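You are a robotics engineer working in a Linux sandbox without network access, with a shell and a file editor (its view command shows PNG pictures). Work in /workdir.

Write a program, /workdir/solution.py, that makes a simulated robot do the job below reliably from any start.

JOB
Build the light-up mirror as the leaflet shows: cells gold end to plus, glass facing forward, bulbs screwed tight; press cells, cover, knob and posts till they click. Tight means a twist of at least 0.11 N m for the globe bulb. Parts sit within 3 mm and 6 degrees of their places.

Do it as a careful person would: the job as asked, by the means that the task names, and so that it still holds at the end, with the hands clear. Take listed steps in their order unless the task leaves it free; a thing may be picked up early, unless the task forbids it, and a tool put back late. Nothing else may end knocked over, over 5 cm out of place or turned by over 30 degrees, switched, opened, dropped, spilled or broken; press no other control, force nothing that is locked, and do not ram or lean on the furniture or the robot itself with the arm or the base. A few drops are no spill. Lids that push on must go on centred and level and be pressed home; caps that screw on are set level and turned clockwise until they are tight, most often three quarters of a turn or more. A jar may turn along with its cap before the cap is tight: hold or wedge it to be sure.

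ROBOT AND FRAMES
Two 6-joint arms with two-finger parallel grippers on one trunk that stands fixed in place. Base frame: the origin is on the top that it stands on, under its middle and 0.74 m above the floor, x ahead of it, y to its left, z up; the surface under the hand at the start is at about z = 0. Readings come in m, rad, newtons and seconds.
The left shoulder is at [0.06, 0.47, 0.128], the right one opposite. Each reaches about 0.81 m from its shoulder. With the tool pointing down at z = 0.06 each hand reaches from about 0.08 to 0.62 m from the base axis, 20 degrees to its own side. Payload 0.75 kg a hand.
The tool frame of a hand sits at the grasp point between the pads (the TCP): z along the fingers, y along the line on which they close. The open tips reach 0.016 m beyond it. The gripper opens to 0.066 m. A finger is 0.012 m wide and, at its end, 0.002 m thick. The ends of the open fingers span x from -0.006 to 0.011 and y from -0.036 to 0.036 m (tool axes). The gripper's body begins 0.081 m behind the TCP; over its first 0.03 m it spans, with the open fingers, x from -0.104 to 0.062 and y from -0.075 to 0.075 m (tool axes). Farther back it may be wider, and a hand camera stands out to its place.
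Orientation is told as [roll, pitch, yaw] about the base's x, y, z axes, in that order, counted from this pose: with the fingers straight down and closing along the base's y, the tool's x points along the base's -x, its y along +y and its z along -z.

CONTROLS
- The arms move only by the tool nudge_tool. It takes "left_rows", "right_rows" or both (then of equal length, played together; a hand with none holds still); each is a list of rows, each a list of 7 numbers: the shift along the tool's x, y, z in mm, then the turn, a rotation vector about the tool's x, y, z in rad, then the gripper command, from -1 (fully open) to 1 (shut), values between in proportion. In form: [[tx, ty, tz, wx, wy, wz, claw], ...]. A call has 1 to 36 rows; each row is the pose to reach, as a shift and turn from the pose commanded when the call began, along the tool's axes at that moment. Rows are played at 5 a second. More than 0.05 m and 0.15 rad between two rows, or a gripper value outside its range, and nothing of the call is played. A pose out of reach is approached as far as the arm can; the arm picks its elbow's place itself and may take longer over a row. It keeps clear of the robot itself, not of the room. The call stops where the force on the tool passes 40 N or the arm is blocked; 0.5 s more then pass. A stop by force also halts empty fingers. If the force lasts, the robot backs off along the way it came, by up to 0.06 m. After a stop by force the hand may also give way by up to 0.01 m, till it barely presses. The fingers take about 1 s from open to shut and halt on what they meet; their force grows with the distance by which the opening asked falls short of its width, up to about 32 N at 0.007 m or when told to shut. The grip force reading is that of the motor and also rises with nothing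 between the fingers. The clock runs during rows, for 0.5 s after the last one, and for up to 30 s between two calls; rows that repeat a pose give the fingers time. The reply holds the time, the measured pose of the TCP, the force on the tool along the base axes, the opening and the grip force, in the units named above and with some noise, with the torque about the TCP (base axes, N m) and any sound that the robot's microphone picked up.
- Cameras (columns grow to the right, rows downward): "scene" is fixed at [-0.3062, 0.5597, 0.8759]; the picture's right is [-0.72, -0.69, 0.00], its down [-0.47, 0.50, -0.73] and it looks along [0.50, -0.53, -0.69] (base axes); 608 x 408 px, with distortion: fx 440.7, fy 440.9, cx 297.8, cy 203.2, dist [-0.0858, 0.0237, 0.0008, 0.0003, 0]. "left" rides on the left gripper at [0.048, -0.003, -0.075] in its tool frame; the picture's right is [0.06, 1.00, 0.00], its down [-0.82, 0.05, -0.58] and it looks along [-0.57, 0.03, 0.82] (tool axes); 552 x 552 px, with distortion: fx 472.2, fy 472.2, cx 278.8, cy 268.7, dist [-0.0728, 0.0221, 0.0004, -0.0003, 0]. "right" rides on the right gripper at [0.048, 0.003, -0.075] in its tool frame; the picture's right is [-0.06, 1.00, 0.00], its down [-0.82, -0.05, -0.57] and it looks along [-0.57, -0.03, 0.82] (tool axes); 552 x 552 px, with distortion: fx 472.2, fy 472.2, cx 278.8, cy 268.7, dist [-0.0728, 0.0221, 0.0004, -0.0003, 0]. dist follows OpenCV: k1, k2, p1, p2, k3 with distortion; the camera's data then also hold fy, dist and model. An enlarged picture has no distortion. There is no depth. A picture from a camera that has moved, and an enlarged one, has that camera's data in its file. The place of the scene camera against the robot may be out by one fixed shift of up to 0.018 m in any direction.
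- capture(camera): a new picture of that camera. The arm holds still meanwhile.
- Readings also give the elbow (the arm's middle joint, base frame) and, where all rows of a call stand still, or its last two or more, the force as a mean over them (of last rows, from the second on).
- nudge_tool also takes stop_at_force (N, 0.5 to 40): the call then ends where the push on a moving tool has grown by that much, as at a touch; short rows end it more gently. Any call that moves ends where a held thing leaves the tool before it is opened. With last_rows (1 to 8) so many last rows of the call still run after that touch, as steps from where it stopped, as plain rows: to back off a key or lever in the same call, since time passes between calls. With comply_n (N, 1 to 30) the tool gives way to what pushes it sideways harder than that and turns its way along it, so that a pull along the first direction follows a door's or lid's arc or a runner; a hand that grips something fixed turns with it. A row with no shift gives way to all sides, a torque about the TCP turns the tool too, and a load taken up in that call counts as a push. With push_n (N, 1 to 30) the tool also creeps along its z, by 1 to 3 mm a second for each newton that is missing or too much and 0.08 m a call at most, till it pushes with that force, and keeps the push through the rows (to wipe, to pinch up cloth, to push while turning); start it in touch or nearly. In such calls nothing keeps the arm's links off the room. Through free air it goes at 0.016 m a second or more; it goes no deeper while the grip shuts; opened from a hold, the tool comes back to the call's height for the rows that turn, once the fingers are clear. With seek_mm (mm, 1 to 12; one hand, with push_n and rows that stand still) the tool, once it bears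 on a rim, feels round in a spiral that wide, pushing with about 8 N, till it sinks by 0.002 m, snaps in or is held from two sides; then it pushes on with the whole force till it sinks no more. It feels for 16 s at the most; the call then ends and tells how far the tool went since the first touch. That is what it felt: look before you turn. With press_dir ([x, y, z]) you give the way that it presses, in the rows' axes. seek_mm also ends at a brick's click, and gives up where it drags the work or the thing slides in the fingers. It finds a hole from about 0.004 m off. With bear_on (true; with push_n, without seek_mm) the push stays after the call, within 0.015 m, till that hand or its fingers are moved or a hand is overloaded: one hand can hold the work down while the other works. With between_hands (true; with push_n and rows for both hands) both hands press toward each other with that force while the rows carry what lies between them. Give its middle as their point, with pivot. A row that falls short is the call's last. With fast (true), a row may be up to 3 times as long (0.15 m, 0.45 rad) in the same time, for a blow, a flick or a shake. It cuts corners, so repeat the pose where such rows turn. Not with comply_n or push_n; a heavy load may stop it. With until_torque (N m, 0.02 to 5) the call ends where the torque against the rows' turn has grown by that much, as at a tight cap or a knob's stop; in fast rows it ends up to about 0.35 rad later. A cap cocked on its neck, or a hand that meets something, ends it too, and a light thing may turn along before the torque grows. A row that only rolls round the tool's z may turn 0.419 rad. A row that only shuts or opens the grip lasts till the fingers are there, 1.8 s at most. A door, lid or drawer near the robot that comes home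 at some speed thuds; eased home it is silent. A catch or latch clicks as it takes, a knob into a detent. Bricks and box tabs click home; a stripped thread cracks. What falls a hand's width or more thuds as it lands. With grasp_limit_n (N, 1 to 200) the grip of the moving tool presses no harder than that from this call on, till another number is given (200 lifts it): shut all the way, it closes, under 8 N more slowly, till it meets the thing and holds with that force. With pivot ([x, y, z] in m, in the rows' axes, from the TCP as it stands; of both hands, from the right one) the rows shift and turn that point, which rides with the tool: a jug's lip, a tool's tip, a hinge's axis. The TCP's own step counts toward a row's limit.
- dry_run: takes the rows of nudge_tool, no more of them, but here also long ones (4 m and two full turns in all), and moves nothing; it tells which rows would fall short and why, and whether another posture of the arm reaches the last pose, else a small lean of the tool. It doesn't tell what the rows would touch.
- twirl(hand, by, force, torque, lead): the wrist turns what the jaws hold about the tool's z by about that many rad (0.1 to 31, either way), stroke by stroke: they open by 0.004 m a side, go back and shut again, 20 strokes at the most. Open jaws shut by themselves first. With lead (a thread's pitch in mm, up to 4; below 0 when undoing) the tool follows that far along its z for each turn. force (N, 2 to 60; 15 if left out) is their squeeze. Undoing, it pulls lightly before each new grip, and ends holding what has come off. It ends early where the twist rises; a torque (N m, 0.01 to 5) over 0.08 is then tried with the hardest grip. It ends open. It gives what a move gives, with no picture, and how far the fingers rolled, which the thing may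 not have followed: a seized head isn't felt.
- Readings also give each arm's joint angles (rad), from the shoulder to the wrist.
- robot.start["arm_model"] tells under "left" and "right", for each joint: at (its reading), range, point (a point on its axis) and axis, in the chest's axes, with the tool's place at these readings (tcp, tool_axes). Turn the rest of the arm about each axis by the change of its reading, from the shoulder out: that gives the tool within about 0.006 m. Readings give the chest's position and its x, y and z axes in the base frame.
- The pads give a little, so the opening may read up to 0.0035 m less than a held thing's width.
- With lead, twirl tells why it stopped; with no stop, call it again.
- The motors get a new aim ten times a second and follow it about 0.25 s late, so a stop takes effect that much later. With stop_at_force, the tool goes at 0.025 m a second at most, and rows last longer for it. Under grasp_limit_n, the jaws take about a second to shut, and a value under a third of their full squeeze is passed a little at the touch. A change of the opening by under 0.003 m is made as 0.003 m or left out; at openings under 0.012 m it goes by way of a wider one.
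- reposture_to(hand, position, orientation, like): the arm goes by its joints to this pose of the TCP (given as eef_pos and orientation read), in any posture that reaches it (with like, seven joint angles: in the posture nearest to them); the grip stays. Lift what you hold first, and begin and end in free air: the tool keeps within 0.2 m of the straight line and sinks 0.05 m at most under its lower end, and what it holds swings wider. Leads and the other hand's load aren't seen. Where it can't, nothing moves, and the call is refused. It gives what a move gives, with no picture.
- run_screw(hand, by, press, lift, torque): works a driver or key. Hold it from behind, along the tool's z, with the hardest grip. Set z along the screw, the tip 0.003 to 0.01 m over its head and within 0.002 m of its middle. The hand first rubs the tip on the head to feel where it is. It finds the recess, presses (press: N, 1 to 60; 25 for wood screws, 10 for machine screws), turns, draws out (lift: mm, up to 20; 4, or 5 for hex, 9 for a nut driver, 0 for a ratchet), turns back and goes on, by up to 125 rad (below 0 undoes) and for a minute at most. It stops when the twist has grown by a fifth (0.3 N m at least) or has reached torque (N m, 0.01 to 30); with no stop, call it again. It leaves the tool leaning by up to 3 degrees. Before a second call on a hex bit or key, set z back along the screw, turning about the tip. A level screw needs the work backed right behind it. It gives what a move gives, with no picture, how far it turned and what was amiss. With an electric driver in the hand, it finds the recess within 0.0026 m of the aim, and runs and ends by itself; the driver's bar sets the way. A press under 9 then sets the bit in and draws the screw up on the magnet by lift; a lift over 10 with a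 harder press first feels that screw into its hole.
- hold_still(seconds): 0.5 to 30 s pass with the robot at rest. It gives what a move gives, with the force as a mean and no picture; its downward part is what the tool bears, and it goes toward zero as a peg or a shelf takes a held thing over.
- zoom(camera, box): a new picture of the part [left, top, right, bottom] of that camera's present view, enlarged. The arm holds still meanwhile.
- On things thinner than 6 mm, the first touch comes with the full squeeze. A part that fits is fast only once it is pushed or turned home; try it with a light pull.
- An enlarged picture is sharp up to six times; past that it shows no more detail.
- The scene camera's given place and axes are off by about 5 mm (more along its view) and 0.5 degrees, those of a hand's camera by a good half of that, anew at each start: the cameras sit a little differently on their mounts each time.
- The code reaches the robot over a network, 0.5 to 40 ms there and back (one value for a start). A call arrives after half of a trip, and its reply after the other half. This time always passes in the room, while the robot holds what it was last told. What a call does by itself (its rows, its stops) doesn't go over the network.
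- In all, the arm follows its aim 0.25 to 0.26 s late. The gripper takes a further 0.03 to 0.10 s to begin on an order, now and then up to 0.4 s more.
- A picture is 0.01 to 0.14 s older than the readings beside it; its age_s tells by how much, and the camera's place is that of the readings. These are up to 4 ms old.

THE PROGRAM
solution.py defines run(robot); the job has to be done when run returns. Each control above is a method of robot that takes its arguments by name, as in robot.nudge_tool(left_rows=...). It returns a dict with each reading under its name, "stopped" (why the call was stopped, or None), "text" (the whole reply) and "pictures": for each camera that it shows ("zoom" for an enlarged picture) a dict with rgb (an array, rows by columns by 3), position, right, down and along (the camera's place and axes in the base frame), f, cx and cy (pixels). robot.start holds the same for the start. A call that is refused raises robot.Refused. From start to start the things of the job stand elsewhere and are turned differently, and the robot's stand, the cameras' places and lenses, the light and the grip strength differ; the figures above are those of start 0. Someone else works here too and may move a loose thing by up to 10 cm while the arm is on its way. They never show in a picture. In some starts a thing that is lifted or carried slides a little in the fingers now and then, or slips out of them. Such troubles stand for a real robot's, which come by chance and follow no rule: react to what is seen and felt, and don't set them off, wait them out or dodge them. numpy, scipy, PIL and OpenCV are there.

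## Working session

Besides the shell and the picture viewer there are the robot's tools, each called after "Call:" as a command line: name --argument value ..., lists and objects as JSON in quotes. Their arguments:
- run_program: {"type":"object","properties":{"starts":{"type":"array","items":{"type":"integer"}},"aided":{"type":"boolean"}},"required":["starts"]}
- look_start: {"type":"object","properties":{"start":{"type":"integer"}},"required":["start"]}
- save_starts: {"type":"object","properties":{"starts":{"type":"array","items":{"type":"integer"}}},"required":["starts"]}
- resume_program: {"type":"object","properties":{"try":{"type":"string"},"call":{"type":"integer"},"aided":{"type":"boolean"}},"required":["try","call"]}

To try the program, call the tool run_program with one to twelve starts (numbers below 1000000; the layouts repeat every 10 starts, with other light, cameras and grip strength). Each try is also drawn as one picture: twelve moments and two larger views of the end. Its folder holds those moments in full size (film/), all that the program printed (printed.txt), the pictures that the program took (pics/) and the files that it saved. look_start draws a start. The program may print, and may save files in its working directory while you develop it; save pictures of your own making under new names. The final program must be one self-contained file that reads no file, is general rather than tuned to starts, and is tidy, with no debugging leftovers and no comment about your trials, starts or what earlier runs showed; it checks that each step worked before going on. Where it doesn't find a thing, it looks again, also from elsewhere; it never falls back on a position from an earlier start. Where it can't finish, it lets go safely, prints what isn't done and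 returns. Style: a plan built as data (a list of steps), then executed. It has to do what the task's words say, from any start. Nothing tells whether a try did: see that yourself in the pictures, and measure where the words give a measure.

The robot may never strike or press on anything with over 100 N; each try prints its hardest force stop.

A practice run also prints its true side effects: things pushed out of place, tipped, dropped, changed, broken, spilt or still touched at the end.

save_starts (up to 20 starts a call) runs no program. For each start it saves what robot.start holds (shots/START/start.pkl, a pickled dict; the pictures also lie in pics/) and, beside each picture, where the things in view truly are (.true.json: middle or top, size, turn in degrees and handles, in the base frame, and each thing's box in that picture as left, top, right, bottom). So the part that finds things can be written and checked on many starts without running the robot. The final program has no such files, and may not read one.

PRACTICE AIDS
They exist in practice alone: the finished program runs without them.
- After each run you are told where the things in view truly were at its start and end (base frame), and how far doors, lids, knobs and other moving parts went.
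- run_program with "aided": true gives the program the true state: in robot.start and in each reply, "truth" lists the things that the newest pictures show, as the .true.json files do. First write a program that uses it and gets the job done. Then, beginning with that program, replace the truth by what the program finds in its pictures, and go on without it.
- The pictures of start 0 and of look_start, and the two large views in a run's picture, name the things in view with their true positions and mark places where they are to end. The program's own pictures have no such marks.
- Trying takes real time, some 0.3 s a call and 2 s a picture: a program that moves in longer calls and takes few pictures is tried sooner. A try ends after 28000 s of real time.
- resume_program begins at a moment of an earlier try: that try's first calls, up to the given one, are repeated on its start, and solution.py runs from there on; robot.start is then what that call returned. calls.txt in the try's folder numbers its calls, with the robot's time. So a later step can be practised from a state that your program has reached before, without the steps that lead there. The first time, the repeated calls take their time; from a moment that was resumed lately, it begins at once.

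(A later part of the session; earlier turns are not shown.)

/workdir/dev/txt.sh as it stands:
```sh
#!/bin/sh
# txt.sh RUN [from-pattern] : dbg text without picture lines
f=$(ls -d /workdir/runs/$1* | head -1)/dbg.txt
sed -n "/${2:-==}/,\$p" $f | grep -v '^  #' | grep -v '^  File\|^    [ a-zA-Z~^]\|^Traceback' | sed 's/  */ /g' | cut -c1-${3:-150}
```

Call:
run_program --starts '[116,51,52,53,54,55,57,59]'

```text
start 116: the program ran to its end; ended at 655 s after 379 calls; force stops 0; side effects: none; picture: runs/042_start116/film.png
truly, at the start (base frame, m): mirror panel middle [0.147, 0.334, 0.066], turned 20.0 degrees; bulb rail middle [0.189, 0.217, 0.04], turned 20.0 degrees; round magnifier middle [0.168, 0.275, 0.055], turned 20.0 degrees; blue cell middle [0.168, -0.198, 0.031], turned -94.0 degrees; blue cell middle [0.162, -0.284, 0.031], turned -94.0 degrees; battery cover middle [0.093, -0.201, 0.033], turned -94.0 degrees; dimmer knob middle [0.087, -0.29, 0.031], turned -94.0 degrees; grooved post middle [0.088, 0.247, 0.084], turned -70.0 degrees; grooved post middle [0.248, 0.304, 0.084], turned -70.0 degrees; globe bulb middle [0.226, -0.205, 0.035], turned -94.0 degrees; globe bulb middle [0.221, -0.285, 0.035], turned -94.0 degrees; globe bulb middle [0.286, -0.209, 0.035], turned -94.0 degrees; globe bulb middle [0.28, -0.289, 0.035], turned -94.0 degrees; frame holder middle [0.168, 0.275, 0.012], turned -70.0 degrees; bulb holder middle [0.179, -0.242, 0.014], turned -94.0 degrees
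truly, at the end (base frame, m): mirror panel middle [0.221, 0.0, 0.09], turned -90.0 degrees; bulb rail middle [0.22, 0.001, 0.166], turned -90.0 degrees; round magnifier middle [0.146, -0.091, 0.055], turned -89.0 degrees; blue cell middle [0.168, -0.198, 0.031], turned -94.0 degrees; blue cell middle [0.162, -0.284, 0.031], turned -94.0 degrees; battery cover middle [0.093, -0.201, 0.033], turned -94.0 degrees; dimmer knob middle [0.087, -0.29, 0.031], turned -94.0 degrees; grooved post middle [0.221, 0.101, 0.084], turned -90.0 degrees; grooved post middle [0.221, -0.099, 0.084], turned -90.0 degrees; globe bulb middle [0.226, -0.205, 0.035], turned -94.0 degrees; globe bulb middle [0.221, -0.285, 0.035], turned -94.0 degrees; globe bulb middle [0.286, -0.209, 0.035], turned -94.0 degrees; globe bulb middle [0.28, -0.289, 0.035], turned -94.0 degrees; frame holder middle [0.168, 0.277, 0.012], turned -70.0 degrees; bulb holder middle [0.179, -0.242, 0.014], turned -94.0 degrees
the mirror is built
real 698 pics 95

start 51: the program ran to its end; ended at 817 s after 452 calls; force stops 0; side effects: none; picture: runs/042_start51/film.png
truly, at the start (base frame, m): mirror panel middle [0.161, 0.341, 0.066], turned 13.0 degrees; bulb rail middle [0.189, 0.22, 0.04], turned 13.0 degrees; round magnifier middle [0.175, 0.28, 0.055], turned 13.0 degrees; blue cell middle [0.158, -0.219, 0.031], turned -92.0 degrees; blue cell middle [0.154, -0.305, 0.031], turned -92.0 degrees; battery cover middle [0.083, -0.223, 0.033], turned -92.0 degrees; dimmer knob middle [0.079, -0.313, 0.031], turned -92.0 degrees; grooved post middle [0.092, 0.261, 0.084], turned -77.0 degrees; grooved post middle [0.258, 0.299, 0.084], turned -77.0 degrees; globe bulb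 middle [0.216, -0.224, 0.035], turned -92.0 degrees; globe bulb middle [0.213, -0.304, 0.035], turned -92.0 degrees; globe bulb middle [0.276, -0.227, 0.035], turned -92.0 degrees; globe bulb middle [0.273, -0.307, 0.035], turned -92.0 degrees; frame holder middle [0.175, 0.28, 0.012], turned -77.0 degrees; bulb holder middle [0.169, -0.262, 0.014], turned -92.0 degrees
truly, at the end (base frame, m): mirror panel middle [0.221, 0.0, 0.09], turned -90.0 degrees; bulb rail middle [0.221, 0.0, 0.166], turned -90.0 degrees; round magnifier middle [0.146, -0.092, 0.055], turned -90.0 degrees; blue cell middle [0.158, -0.219, 0.031], turned -92.0 degrees; blue cell middle [0.154, -0.305, 0.031], turned -92.0 degrees; battery cover middle [0.083, -0.223, 0.033], turned -92.0 degrees; dimmer knob middle [0.079, -0.313, 0.031], turned -92.0 degrees; grooved post middle [0.221, 0.1, 0.084], turned -90.0 degrees; grooved post middle [0.221, -0.1, 0.084], turned -90.0 degrees; globe bulb middle [0.216, -0.224, 0.035], turned -92.0 degrees; globe bulb middle [0.213, -0.304, 0.035], turned -92.0 degrees; globe bulb middle [0.276, -0.227, 0.035], turned -92.0 degrees; globe bulb middle [0.273, -0.307, 0.035], turned -92.0 degrees; frame holder middle [0.175, 0.281, 0.012], turned -77.0 degrees; bulb holder middle [0.169, -0.262, 0.014], turned -92.0 degrees
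mirror: the left hand was held up
the mirror is built
real 854 pics 116

start 52: the program ran to its end; ended at 613 s after 354 calls; force stops 0; side effects: none; picture: runs/042_start52/film.png
truly, at the start (base frame, m): mirror panel middle [0.184, 0.314, 0.066], turned -6.0 degrees; bulb rail middle [0.171, 0.19, 0.04], turned -6.0 degrees; round magnifier middle [0.177, 0.252, 0.055], turned -6.0 degrees; blue cell middle [0.166, -0.229, 0.031], turned -90.0 degrees; blue cell middle [0.165, -0.315, 0.031], turned -90.0 degrees; battery cover middle [0.091, -0.237, 0.033], turned -90.0 degrees; dimmer knob middle [0.091, -0.327, 0.031], turned -90.0 degrees; grooved post middle [0.093, 0.261, 0.084], turned -96.0 degrees; grooved post middle [0.262, 0.243, 0.084], turned -96.0 degrees; globe bulb middle [0.224, -0.232, 0.035], turned -90.0 degrees; globe bulb middle [0.224, -0.312, 0.035], turned -90.0 degrees; globe bulb middle [0.284, -0.233, 0.035], turned -90.0 degrees; globe bulb middle [0.284, -0.313, 0.035], turned -90.0 degrees; frame holder middle [0.177, 0.252, 0.012], turned -96.0 degrees; bulb holder middle [0.179, -0.272, 0.014], turned -90.0 degrees
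truly, at the end (base frame, m): mirror panel middle [0.221, 0.0, 0.09], turned -90.0 degrees; bulb rail middle [0.221, 0.0, 0.166], turned -90.0 degrees; round magnifier middle [0.146, -0.092, 0.055], turned -90.0 degrees; blue cell middle [0.166, -0.229, 0.031], turned -90.0 degrees; blue cell middle [0.165, -0.315, 0.031], turned -90.0 degrees; battery cover middle [0.091, -0.237, 0.033], turned -90.0 degrees; dimmer knob middle [0.091, -0.327, 0.031], turned -90.0 degrees; grooved post middle [0.221, 0.1, 0.084], turned -90.0 degrees; grooved post middle [0.221, -0.1, 0.084], turned -90.0 degrees; globe bulb middle [0.224, -0.232, 0.035], turned -90.0 degrees; globe bulb middle [0.224, -0.312, 0.035], turned -90.0 degrees; globe bulb middle [0.284, -0.233, 0.035], turned -90.0 degrees; globe bulb middle [0.284, -0.313, 0.035], turned -90.0 degrees; bulb holder middle [0.179, -0.272, 0.014], turned -90.0 degrees; frame holder middle [0.177, 0.253, 0.012], turned -96.0 degrees
the mirror is built
real 647 pics 94

start 53: the program ran to its end; ended at 641 s after 358 calls; force stops 0; side effects: none; picture: runs/042_start53/film.png
truly, at the start (base frame, m): mirror panel middle [0.147, 0.311, 0.066], turned 2.0 degrees; bulb rail middle [0.15, 0.187, 0.04], turned 2.0 degrees; round magnifier middle [0.149, 0.249, 0.055], turned 2.0 degrees; blue cell middle [0.163, -0.211, 0.031], turned -96.0 degrees; blue cell middle [0.154, -0.297, 0.031], turned -96.0 degrees; battery cover middle [0.088, -0.212, 0.033], turned -96.0 degrees; dimmer knob middle [0.079, -0.301, 0.031], turned -96.0 degrees; grooved post middle [0.064, 0.246, 0.084], turned -88.0 degrees; grooved post middle [0.234, 0.251, 0.084], turned -88.0 degrees; globe bulb middle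 [0.221, -0.22, 0.035], turned -96.0 degrees; globe bulb middle [0.212, -0.3, 0.035], turned -96.0 degrees; globe bulb middle [0.28, -0.226, 0.035], turned -96.0 degrees; globe bulb middle [0.272, -0.306, 0.035], turned -96.0 degrees; bulb holder middle [0.172, -0.255, 0.014], turned -96.0 degrees; frame holder middle [0.149, 0.249, 0.012], turned -88.0 degrees; purple pyjama shorts middle [0.21, -0.861, 0.033], its own corners (two of the hem, then the upper outer ends) [[0.159, -0.853, 0.001], [0.166, -0.972, 0.001], [0.274, -0.985, 0.005], [0.3, -0.835, 0.003]], the middle of its top edge [0.229, -0.94, 0.001], 18% lying open
truly, at the end (base frame, m): mirror panel middle [0.222, -0.002, 0.09], turned -90.0 degrees; bulb rail middle [0.222, -0.001, 0.166], turned -90.0 degrees; round magnifier middle [0.146, -0.092, 0.055], turned -90.0 degrees; blue cell middle [0.163, -0.211, 0.031], turned -96.0 degrees; blue cell middle [0.154, -0.297, 0.031], turned -96.0 degrees; battery cover middle [0.088, -0.212, 0.033], turned -96.0 degrees; dimmer knob middle [0.079, -0.301, 0.031], turned -96.0 degrees; grooved post middle [0.222, 0.099, 0.084], turned -90.0 degrees; grooved post middle [0.221, -0.101, 0.084], turned -90.0 degrees; globe bulb middle [0.221, -0.22, 0.035], turned -96.0 degrees; globe bulb middle [0.212, -0.3, 0.035], turned -96.0 degrees; globe bulb middle [0.28, -0.226, 0.035], turned -96.0 degrees; globe bulb middle [0.272, -0.306, 0.035], turned -96.0 degrees; bulb holder middle [0.172, -0.255, 0.014], turned -96.0 degrees; frame holder middle [0.149, 0.25, 0.012], turned -88.0 degrees
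the mirror is built
real 678 pics 92

start 54: the program ran to its end; ended at 726 s after 430 calls; force stops 0; side effects: none; picture: runs/042_start54/film.png
truly, at the start (base frame, m): mirror panel middle [0.146, 0.301, 0.066], turned -4.0 degrees; bulb rail middle [0.137, 0.177, 0.04], turned -4.0 degrees; round magnifier middle [0.141, 0.239, 0.055], turned -4.0 degrees; blue cell middle [0.169, -0.218, 0.031], turned -95.0 degrees; blue cell middle [0.162, -0.303, 0.031], turned -95.0 degrees; battery cover middle [0.094, -0.219, 0.033], turned -95.0 degrees; dimmer knob middle [0.087, -0.309, 0.031], turned -95.0 degrees; grooved post middle [0.057, 0.245, 0.084], turned -94.0 degrees; grooved post middle [0.226, 0.233, 0.084], turned -94.0 degrees; globe bulb middle [0.227, -0.225, 0.035], turned -95.0 degrees; globe bulb middle [0.22, -0.305, 0.035], turned -95.0 degrees; globe bulb middle [0.287, -0.23, 0.035], turned -95.0 degrees; globe bulb middle [0.28, -0.31, 0.035], turned -95.0 degrees; bulb holder middle [0.179, -0.262, 0.014], turned -95.0 degrees; frame holder middle [0.141, 0.239, 0.012], turned -94.0 degrees; mirror leaflet middle [0.435, -0.001, 0.133], turned -90.0 degrees
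truly, at the end (base frame, m): mirror panel middle [0.222, -0.001, 0.09], turned -90.0 degrees; bulb rail middle [0.22, 0.0, 0.166], turned -90.0 degrees; round magnifier middle [0.146, -0.092, 0.055], turned -90.0 degrees; blue cell middle [0.169, -0.218, 0.031], turned -95.0 degrees; blue cell middle [0.162, -0.303, 0.031], turned -95.0 degrees; battery cover middle [0.094, -0.219, 0.033], turned -95.0 degrees; dimmer knob middle [0.087, -0.309, 0.031], turned -95.0 degrees; grooved post middle [0.221, 0.1, 0.084], turned -90.0 degrees; grooved post middle [0.221, -0.1, 0.084], turned -90.0 degrees; globe bulb middle [0.227, -0.225, 0.035], turned -95.0 degrees; globe bulb middle [0.22, -0.305, 0.035], turned -95.0 degrees; globe bulb middle [0.287, -0.23, 0.035], turned -95.0 degrees; globe bulb middle [0.28, -0.31, 0.035], turned -95.0 degrees; bulb holder middle [0.179, -0.262, 0.014], turned -95.0 degrees; frame holder middle [0.141, 0.24, 0.012], turned -94.0 degrees
the mirror is built
real 766 pics 113

start 55: the program ran to its end; ended at 616 s after 356 calls; force stops 0; side effects: none; picture: runs/042_start55/film.png
truly, at the start (base frame, m): mirror panel middle [0.155, 0.338, 0.066], turned 16.0 degrees; bulb rail middle [0.189, 0.219, 0.04], turned 16.0 degrees; round magnifier middle [0.172, 0.278, 0.055], turned 16.0 degrees; blue cell middle [0.16, -0.224, 0.031], turned -86.0 degrees; blue cell middle [0.166, -0.31, 0.031], turned -86.0 degrees; battery cover middle [0.086, -0.238, 0.033], turned -86.0 degrees; dimmer knob middle [0.093, -0.327, 0.031], turned -86.0 degrees; grooved post middle [0.09, 0.255, 0.084], turned -74.0 degrees; grooved post middle [0.254, 0.302, 0.084], turned -74.0 degrees; globe bulb middle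 [0.219, -0.222, 0.035], turned -86.0 degrees; globe bulb middle [0.225, -0.302, 0.035], turned -86.0 degrees; globe bulb middle [0.278, -0.218, 0.035], turned -86.0 degrees; globe bulb middle [0.284, -0.298, 0.035], turned -86.0 degrees; mirror leaflet middle [0.439, -0.005, 0.133], turned -90.0 degrees; mirror plinth middle [0.176, 0.0, 0.021], turned -90.0 degrees; frame holder middle [0.172, 0.278, 0.012], turned -74.0 degrees
truly, at the end (base frame, m): mirror panel middle [0.221, 0.0, 0.09], turned -90.0 degrees; bulb rail middle [0.222, -0.001, 0.166], turned -90.0 degrees; round magnifier middle [0.146, -0.093, 0.055], turned -90.0 degrees; blue cell middle [0.16, -0.224, 0.031], turned -86.0 degrees; blue cell middle [0.166, -0.31, 0.031], turned -86.0 degrees; battery cover middle [0.086, -0.238, 0.033], turned -86.0 degrees; dimmer knob middle [0.093, -0.327, 0.031], turned -86.0 degrees; grooved post middle [0.222, 0.099, 0.084], turned -90.0 degrees; grooved post middle [0.221, -0.101, 0.084], turned -90.0 degrees; globe bulb middle [0.219, -0.222, 0.035], turned -86.0 degrees; globe bulb middle [0.225, -0.302, 0.035], turned -86.0 degrees; globe bulb middle [0.278, -0.218, 0.035], turned -86.0 degrees; globe bulb middle [0.284, -0.298, 0.035], turned -86.0 degrees; frame holder middle [0.172, 0.28, 0.012], turned -74.0 degrees; bulb holder middle [0.177, -0.266, 0.014], turned -86.0 degrees
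the mirror is built
real 638 pics 94

start 57: the program ran to its end; ended at 636 s after 365 calls; force stops 0; side effects: none; picture: runs/042_start57/film.png
truly, at the start (base frame, m): mirror panel middle [0.17, 0.326, 0.066], turned 4.0 degrees; bulb rail middle [0.18, 0.202, 0.04], turned 4.0 degrees; round magnifier middle [0.175, 0.264, 0.055], turned 4.0 degrees; blue cell middle [0.165, -0.209, 0.031], turned -96.0 degrees; blue cell middle [0.156, -0.295, 0.031], turned -96.0 degrees; battery cover middle [0.09, -0.21, 0.033], turned -96.0 degrees; dimmer knob middle [0.081, -0.299, 0.031], turned -96.0 degrees; grooved post middle [0.09, 0.257, 0.084], turned -86.0 degrees; grooved post middle [0.26, 0.27, 0.084], turned -86.0 degrees; globe bulb middle [0.223, -0.218, 0.035], turned -96.0 degrees; globe bulb middle [0.215, -0.298, 0.035], turned -96.0 degrees; globe bulb middle [0.283, -0.225, 0.035], turned -96.0 degrees; globe bulb middle [0.274, -0.304, 0.035], turned -96.0 degrees; mirror leaflet middle [0.443, 0.014, 0.133], turned -88.0 degrees; mirror plinth middle [0.176, 0.0, 0.021], turned -90.0 degrees; bulb holder middle [0.174, -0.254, 0.014], turned -96.0 degrees
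truly, at the end (base frame, m): mirror panel middle [0.221, 0.0, 0.09], turned -90.0 degrees; bulb rail middle [0.221, 0.0, 0.166], turned -90.0 degrees; round magnifier middle [0.146, -0.092, 0.055], turned -90.0 degrees; blue cell middle [0.165, -0.209, 0.031], turned -96.0 degrees; blue cell middle [0.156, -0.295, 0.031], turned -96.0 degrees; battery cover middle [0.09, -0.21, 0.033], turned -96.0 degrees; dimmer knob middle [0.081, -0.299, 0.031], turned -96.0 degrees; grooved post middle [0.221, 0.1, 0.084], turned -90.0 degrees; grooved post middle [0.221, -0.1, 0.084], turned -90.0 degrees; globe bulb middle [0.223, -0.218, 0.035], turned -96.0 degrees; globe bulb middle [0.215, -0.298, 0.035], turned -96.0 degrees; globe bulb middle [0.283, -0.225, 0.035], turned -96.0 degrees; globe bulb middle [0.274, -0.304, 0.035], turned -96.0 degrees; frame holder middle [0.174, 0.267, 0.012], turned -86.0 degrees; bulb holder middle [0.174, -0.254, 0.014], turned -96.0 degrees; mirror leaflet middle [0.443, 0.014, 0.133], turned -88.0 degrees
the mirror is built
real 665 pics 90

start 59: the program ran to its end; ended at 670 s after 389 calls; force stops 0; side effects: none; picture: runs/042_start59/film.png
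truly, at the start (base frame, m): mirror panel middle [0.158, 0.306, 0.066], turned -7.0 degrees; bulb rail middle [0.143, 0.183, 0.04], turned -7.0 degrees; round magnifier middle [0.151, 0.244, 0.055], turned -7.0 degrees; blue cell middle [0.168, -0.224, 0.031], turned -90.0 degrees; blue cell middle [0.168, -0.31, 0.031], turned -90.0 degrees; battery cover middle [0.094, -0.231, 0.033], turned -90.0 degrees; dimmer knob middle [0.093, -0.321, 0.031], turned -90.0 degrees; grooved post middle [0.066, 0.254, 0.084], turned -97.0 degrees; grooved post middle [0.235, 0.234, 0.084], turned -97.0 degrees; globe bulb middle [0.227, -0.227, 0.035], turned -90.0 degrees; globe bulb middle [0.226, -0.307, 0.035], turned -90.0 degrees; globe bulb middle [0.287, -0.228, 0.035], turned -90.0 degrees; globe bulb middle [0.286, -0.308, 0.035], turned -90.0 degrees; bulb holder middle [0.181, -0.267, 0.014], turned -90.0 degrees; mirror leaflet middle [0.434, 0.005, 0.133], turned -90.0 degrees; frame holder middle [0.151, 0.244, 0.012], turned -97.0 degrees
truly, at the end (base frame, m): mirror panel middle [0.221, -0.001, 0.09], turned -90.0 degrees; bulb rail middle [0.22, 0.0, 0.166], turned -90.0 degrees; round magnifier middle [0.146, -0.092, 0.055], turned -90.0 degrees; blue cell middle [0.168, -0.224, 0.031], turned -90.0 degrees; blue cell middle [0.168, -0.31, 0.031], turned -90.0 degrees; battery cover middle [0.094, -0.231, 0.033], turned -90.0 degrees; dimmer knob middle [0.093, -0.321, 0.031], turned -90.0 degrees; grooved post middle [0.221, 0.1, 0.084], turned -90.0 degrees; grooved post middle [0.221, -0.1, 0.084], turned -90.0 degrees; globe bulb middle [0.227, -0.227, 0.035], turned -90.0 degrees; globe bulb middle [0.226, -0.307, 0.035], turned -90.0 degrees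; globe bulb middle [0.287, -0.228, 0.035], turned -90.0 degrees; globe bulb middle [0.286, -0.308, 0.035], turned -90.0 degrees; bulb holder middle [0.181, -0.267, 0.014], turned -90.0 degrees; frame holder middle [0.15, 0.245, 0.012], turned -97.0 degrees
the mirror is built
real 706 pics 98
```

```bash
cd /workdir; ls; ls runs | tail -30; wc -l src/*
```

```text
build.sh
dev
m1.png
m2.png
pics
runs
shots
solution.py
src
src_v1
start0
038_start95
038_start96
038_start97
038_start98
038_start99
039_start98
040_start50
040_start53
040_start57
040_start98
041_start106
041_start107
041_start108
041_start109
041_start110
041_start111
041_start112
041_start113
041_start114
041_start115
041_start116
041_start117
042_start116
042_start51
042_start52
042_start53
042_start54
042_start55
042_start57
042_start59
   133 src/dbg.py
    43 src/drop.py
    36 src/drop2.py
     7 src/knob.py
    21 src/miss.py
     3 src/only.py
   811 src/s1_core.py
   151 src/s2_kit.py
   334 src/s3_arm.py
   325 src/s4_cell.py
   660 src/s5_job.py
    19 src/slide.py
  2543 total
```

```bash
cd /workdir; sh dev/txt.sh 042_start51 | grep 'INDUCED\|slip\|DOUBT\|lowered\|PRINT' | cut -c1-200 | head -100
```

```text
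INDUCED [0.21 3.17 0. ] False
lowered [ 0.47 -0.8 20.9 ]
lowered [-0.27 -0.93 0.28]
INDUCED [-0.9 2.73 0. ] False
lowered [-0.99 2.51 24.06]
lowered [ 0.03 -0.98 0.86]
INDUCED [-1.08 -2.86 0. ] False
PRINT mirror: the left hand was held up
lowered [ 0.62 1.51 -1.09 0.7 1.5 0.96]
INDUCED [-2.85 -0.48 0. ] False
lowered [-2.14 -0.16 10.64 -2.81 -0.17 10.36]
lowered [ 1.46 -0.47 0.98 0.23 -0.47 0.72]
slip 72.59 [ 0. -0. 0. -0. -0. 4.]
INDUCED [ 2.8 -0.94 0. ] False
lowered [ 0.52 -0.52 0.43]
PRINT the mirror is built
```

```bash
cd /workdir; for s in 116 52 53 54 55 57 59; do echo == $s; sh dev/txt.sh 042_start$s | grep 'INDUCED\|slip\|DOUBT\|lowered\|PRINT' | cut -c1-140 | tail -14; done
```

```text
== 116
INDUCED [-1.27 2.39 0. ] False
lowered [ 0.2 -1.52 0.98]
INDUCED [2.56 1.21 0. ] False
INDUCED [2.53 0.92 0. ] False
lowered [ 1.87 2.09 -0.27 2.79 2.06 3.03]
INDUCED [0.52 2.73 0. ] False
lowered [1.32 1.02 6.85 1.76 1.02 7.13]
lowered [ 1.16 0.24 0.64 -0.12 0.25 0.63]
INDUCED [-1.59 2.47 0. ] False
lowered [ 1.01 1.4 -0.41]
PRINT the mirror is built
== 52
INDUCED [ 1.68 -2.96 0. ] False
lowered [ 0.73 -5.15 1.22]
INDUCED [1.85 2.41 0. ] False
lowered [ 3.06 2.4 24.02]
lowered [0.86 0.07 0.07]
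INDUCED [2.41 1.22 0. ] False
lowered [ 0.81 1.37 -0.87 1.3 1.38 -1.2 ]
INDUCED [3.11 0.14 0. ] False
lowered [ 0.96 -0.01 -0.02 0.98 -0.01 0.47]
INDUCED [-1.53 2.21 0. ] False
lowered [0.64 1.77 0.15]
PRINT the mirror is built
== 53
INDUCED [ 1.27 -3.26 0. ] False
lowered [ 1.81 -1.34 22.88]
lowered [0.77 0.86 0.07]
INDUCED [ 1.56 -2.6 0. ] False
INDUCED [3.22 0.69 0. ] False
lowered [ 1.06 -0.57 -1.2 1.84 -0.58 -1.96]
INDUCED [-0.54 -3.45 0. ] False
lowered [ 2.18 5.94 -0.19 1.73 5.94 -0.43]
INDUCED [2.61 1.12 0. ] False
lowered [1.35 1.69 2.41]
PRINT the mirror is built
== 54
lowered [-0.34 -1.19 1.25]
INDUCED [3.4 0.41 0. ] False
lowered [ 3.69 0.07 24.42]
lowered [ 0.29 -0.24 0.87]
INDUCED [3.28 1.04 0. ] False
lowered [ 3.04 0.94 121.25 0.49 0.72 112.65]
lowered [ -0. 0.16 119.46 1.39 -0.05 110.84]
lowered [ 1. 0.65 120.01 0.76 0.55 114.12]
lowered [ 0.23 0.87 -0.98 0.48 0.87 -0.09]
INDUCED [-2.32 -1.97 0. ] False
lowered [ 1.58 -0.63 -1.02 0.5 -0.64 -0.56]
INDUCED [2.55 1.52 0. ] False
lowered [ 1.29 1.71 -0.2 ]
PRINT the mirror is built
== 55
INDUCED [2.52 1.69 0. ] False
lowered [ 3.32 0.16 24.34]
INDUCED [ 1.09 -2.79 0. ] False
INDUCED [-2.44 1.08 0. ] False
lowered [ 0.97 1.39 -1.61 0.45 1.39 -1.18]
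INDUCED [3.29 0.43 0. ] False
lowered [ 1.14 -0.5 0.04 1.27 -0.5 0.26]
INDUCED [2.8 0.93 0. ] False
lowered [ 1.69 1.53 -0.65]
PRINT the mirror is built
== 57
INDUCED [ 2.67 -1.78 0. ] False
lowered [ 0.71 -3.99 0.97]
INDUCED [2.75 0.77 0. ] False
lowered [ 3.21 0.32 23.98]
INDUCED [-0.96 2.83 0. ] False
lowered [-0.67 2.14 -0.86 -1.02 2.13 -1.22]
INDUCED [-3.4 -0.48 0. ] False
lowered [-0.17 0.6 0.18 -0.08 0.6 0.32]
INDUCED [1.85 2.38 0. ] False
lowered [ 1.64 1.98 -0.54]
PRINT the mirror is built
== 59
INDUCED [-2.88 -1. 0. ] False
lowered [-0.4 -2.42 2.06]
INDUCED [-1.44 -2.27 0. ] False
lowered [ 0.22 -0.35 1.19]
INDUCED [1.97 1.79 0. ] False
lowered [ -0.23 3. 117.35 1.58 2.97 119.99]
lowered [ 0.1 -4.07 3.56 -0.04 -4.1 0.24]
INDUCED [2.22 2.54 0. ] False
lowered [0.19 0.76 0.06 0.67 0.76 0.08]
INDUCED [2.51 1.21 0. ] False
lowered [1.17 1.02 0.09]
PRINT the mirror is built
```

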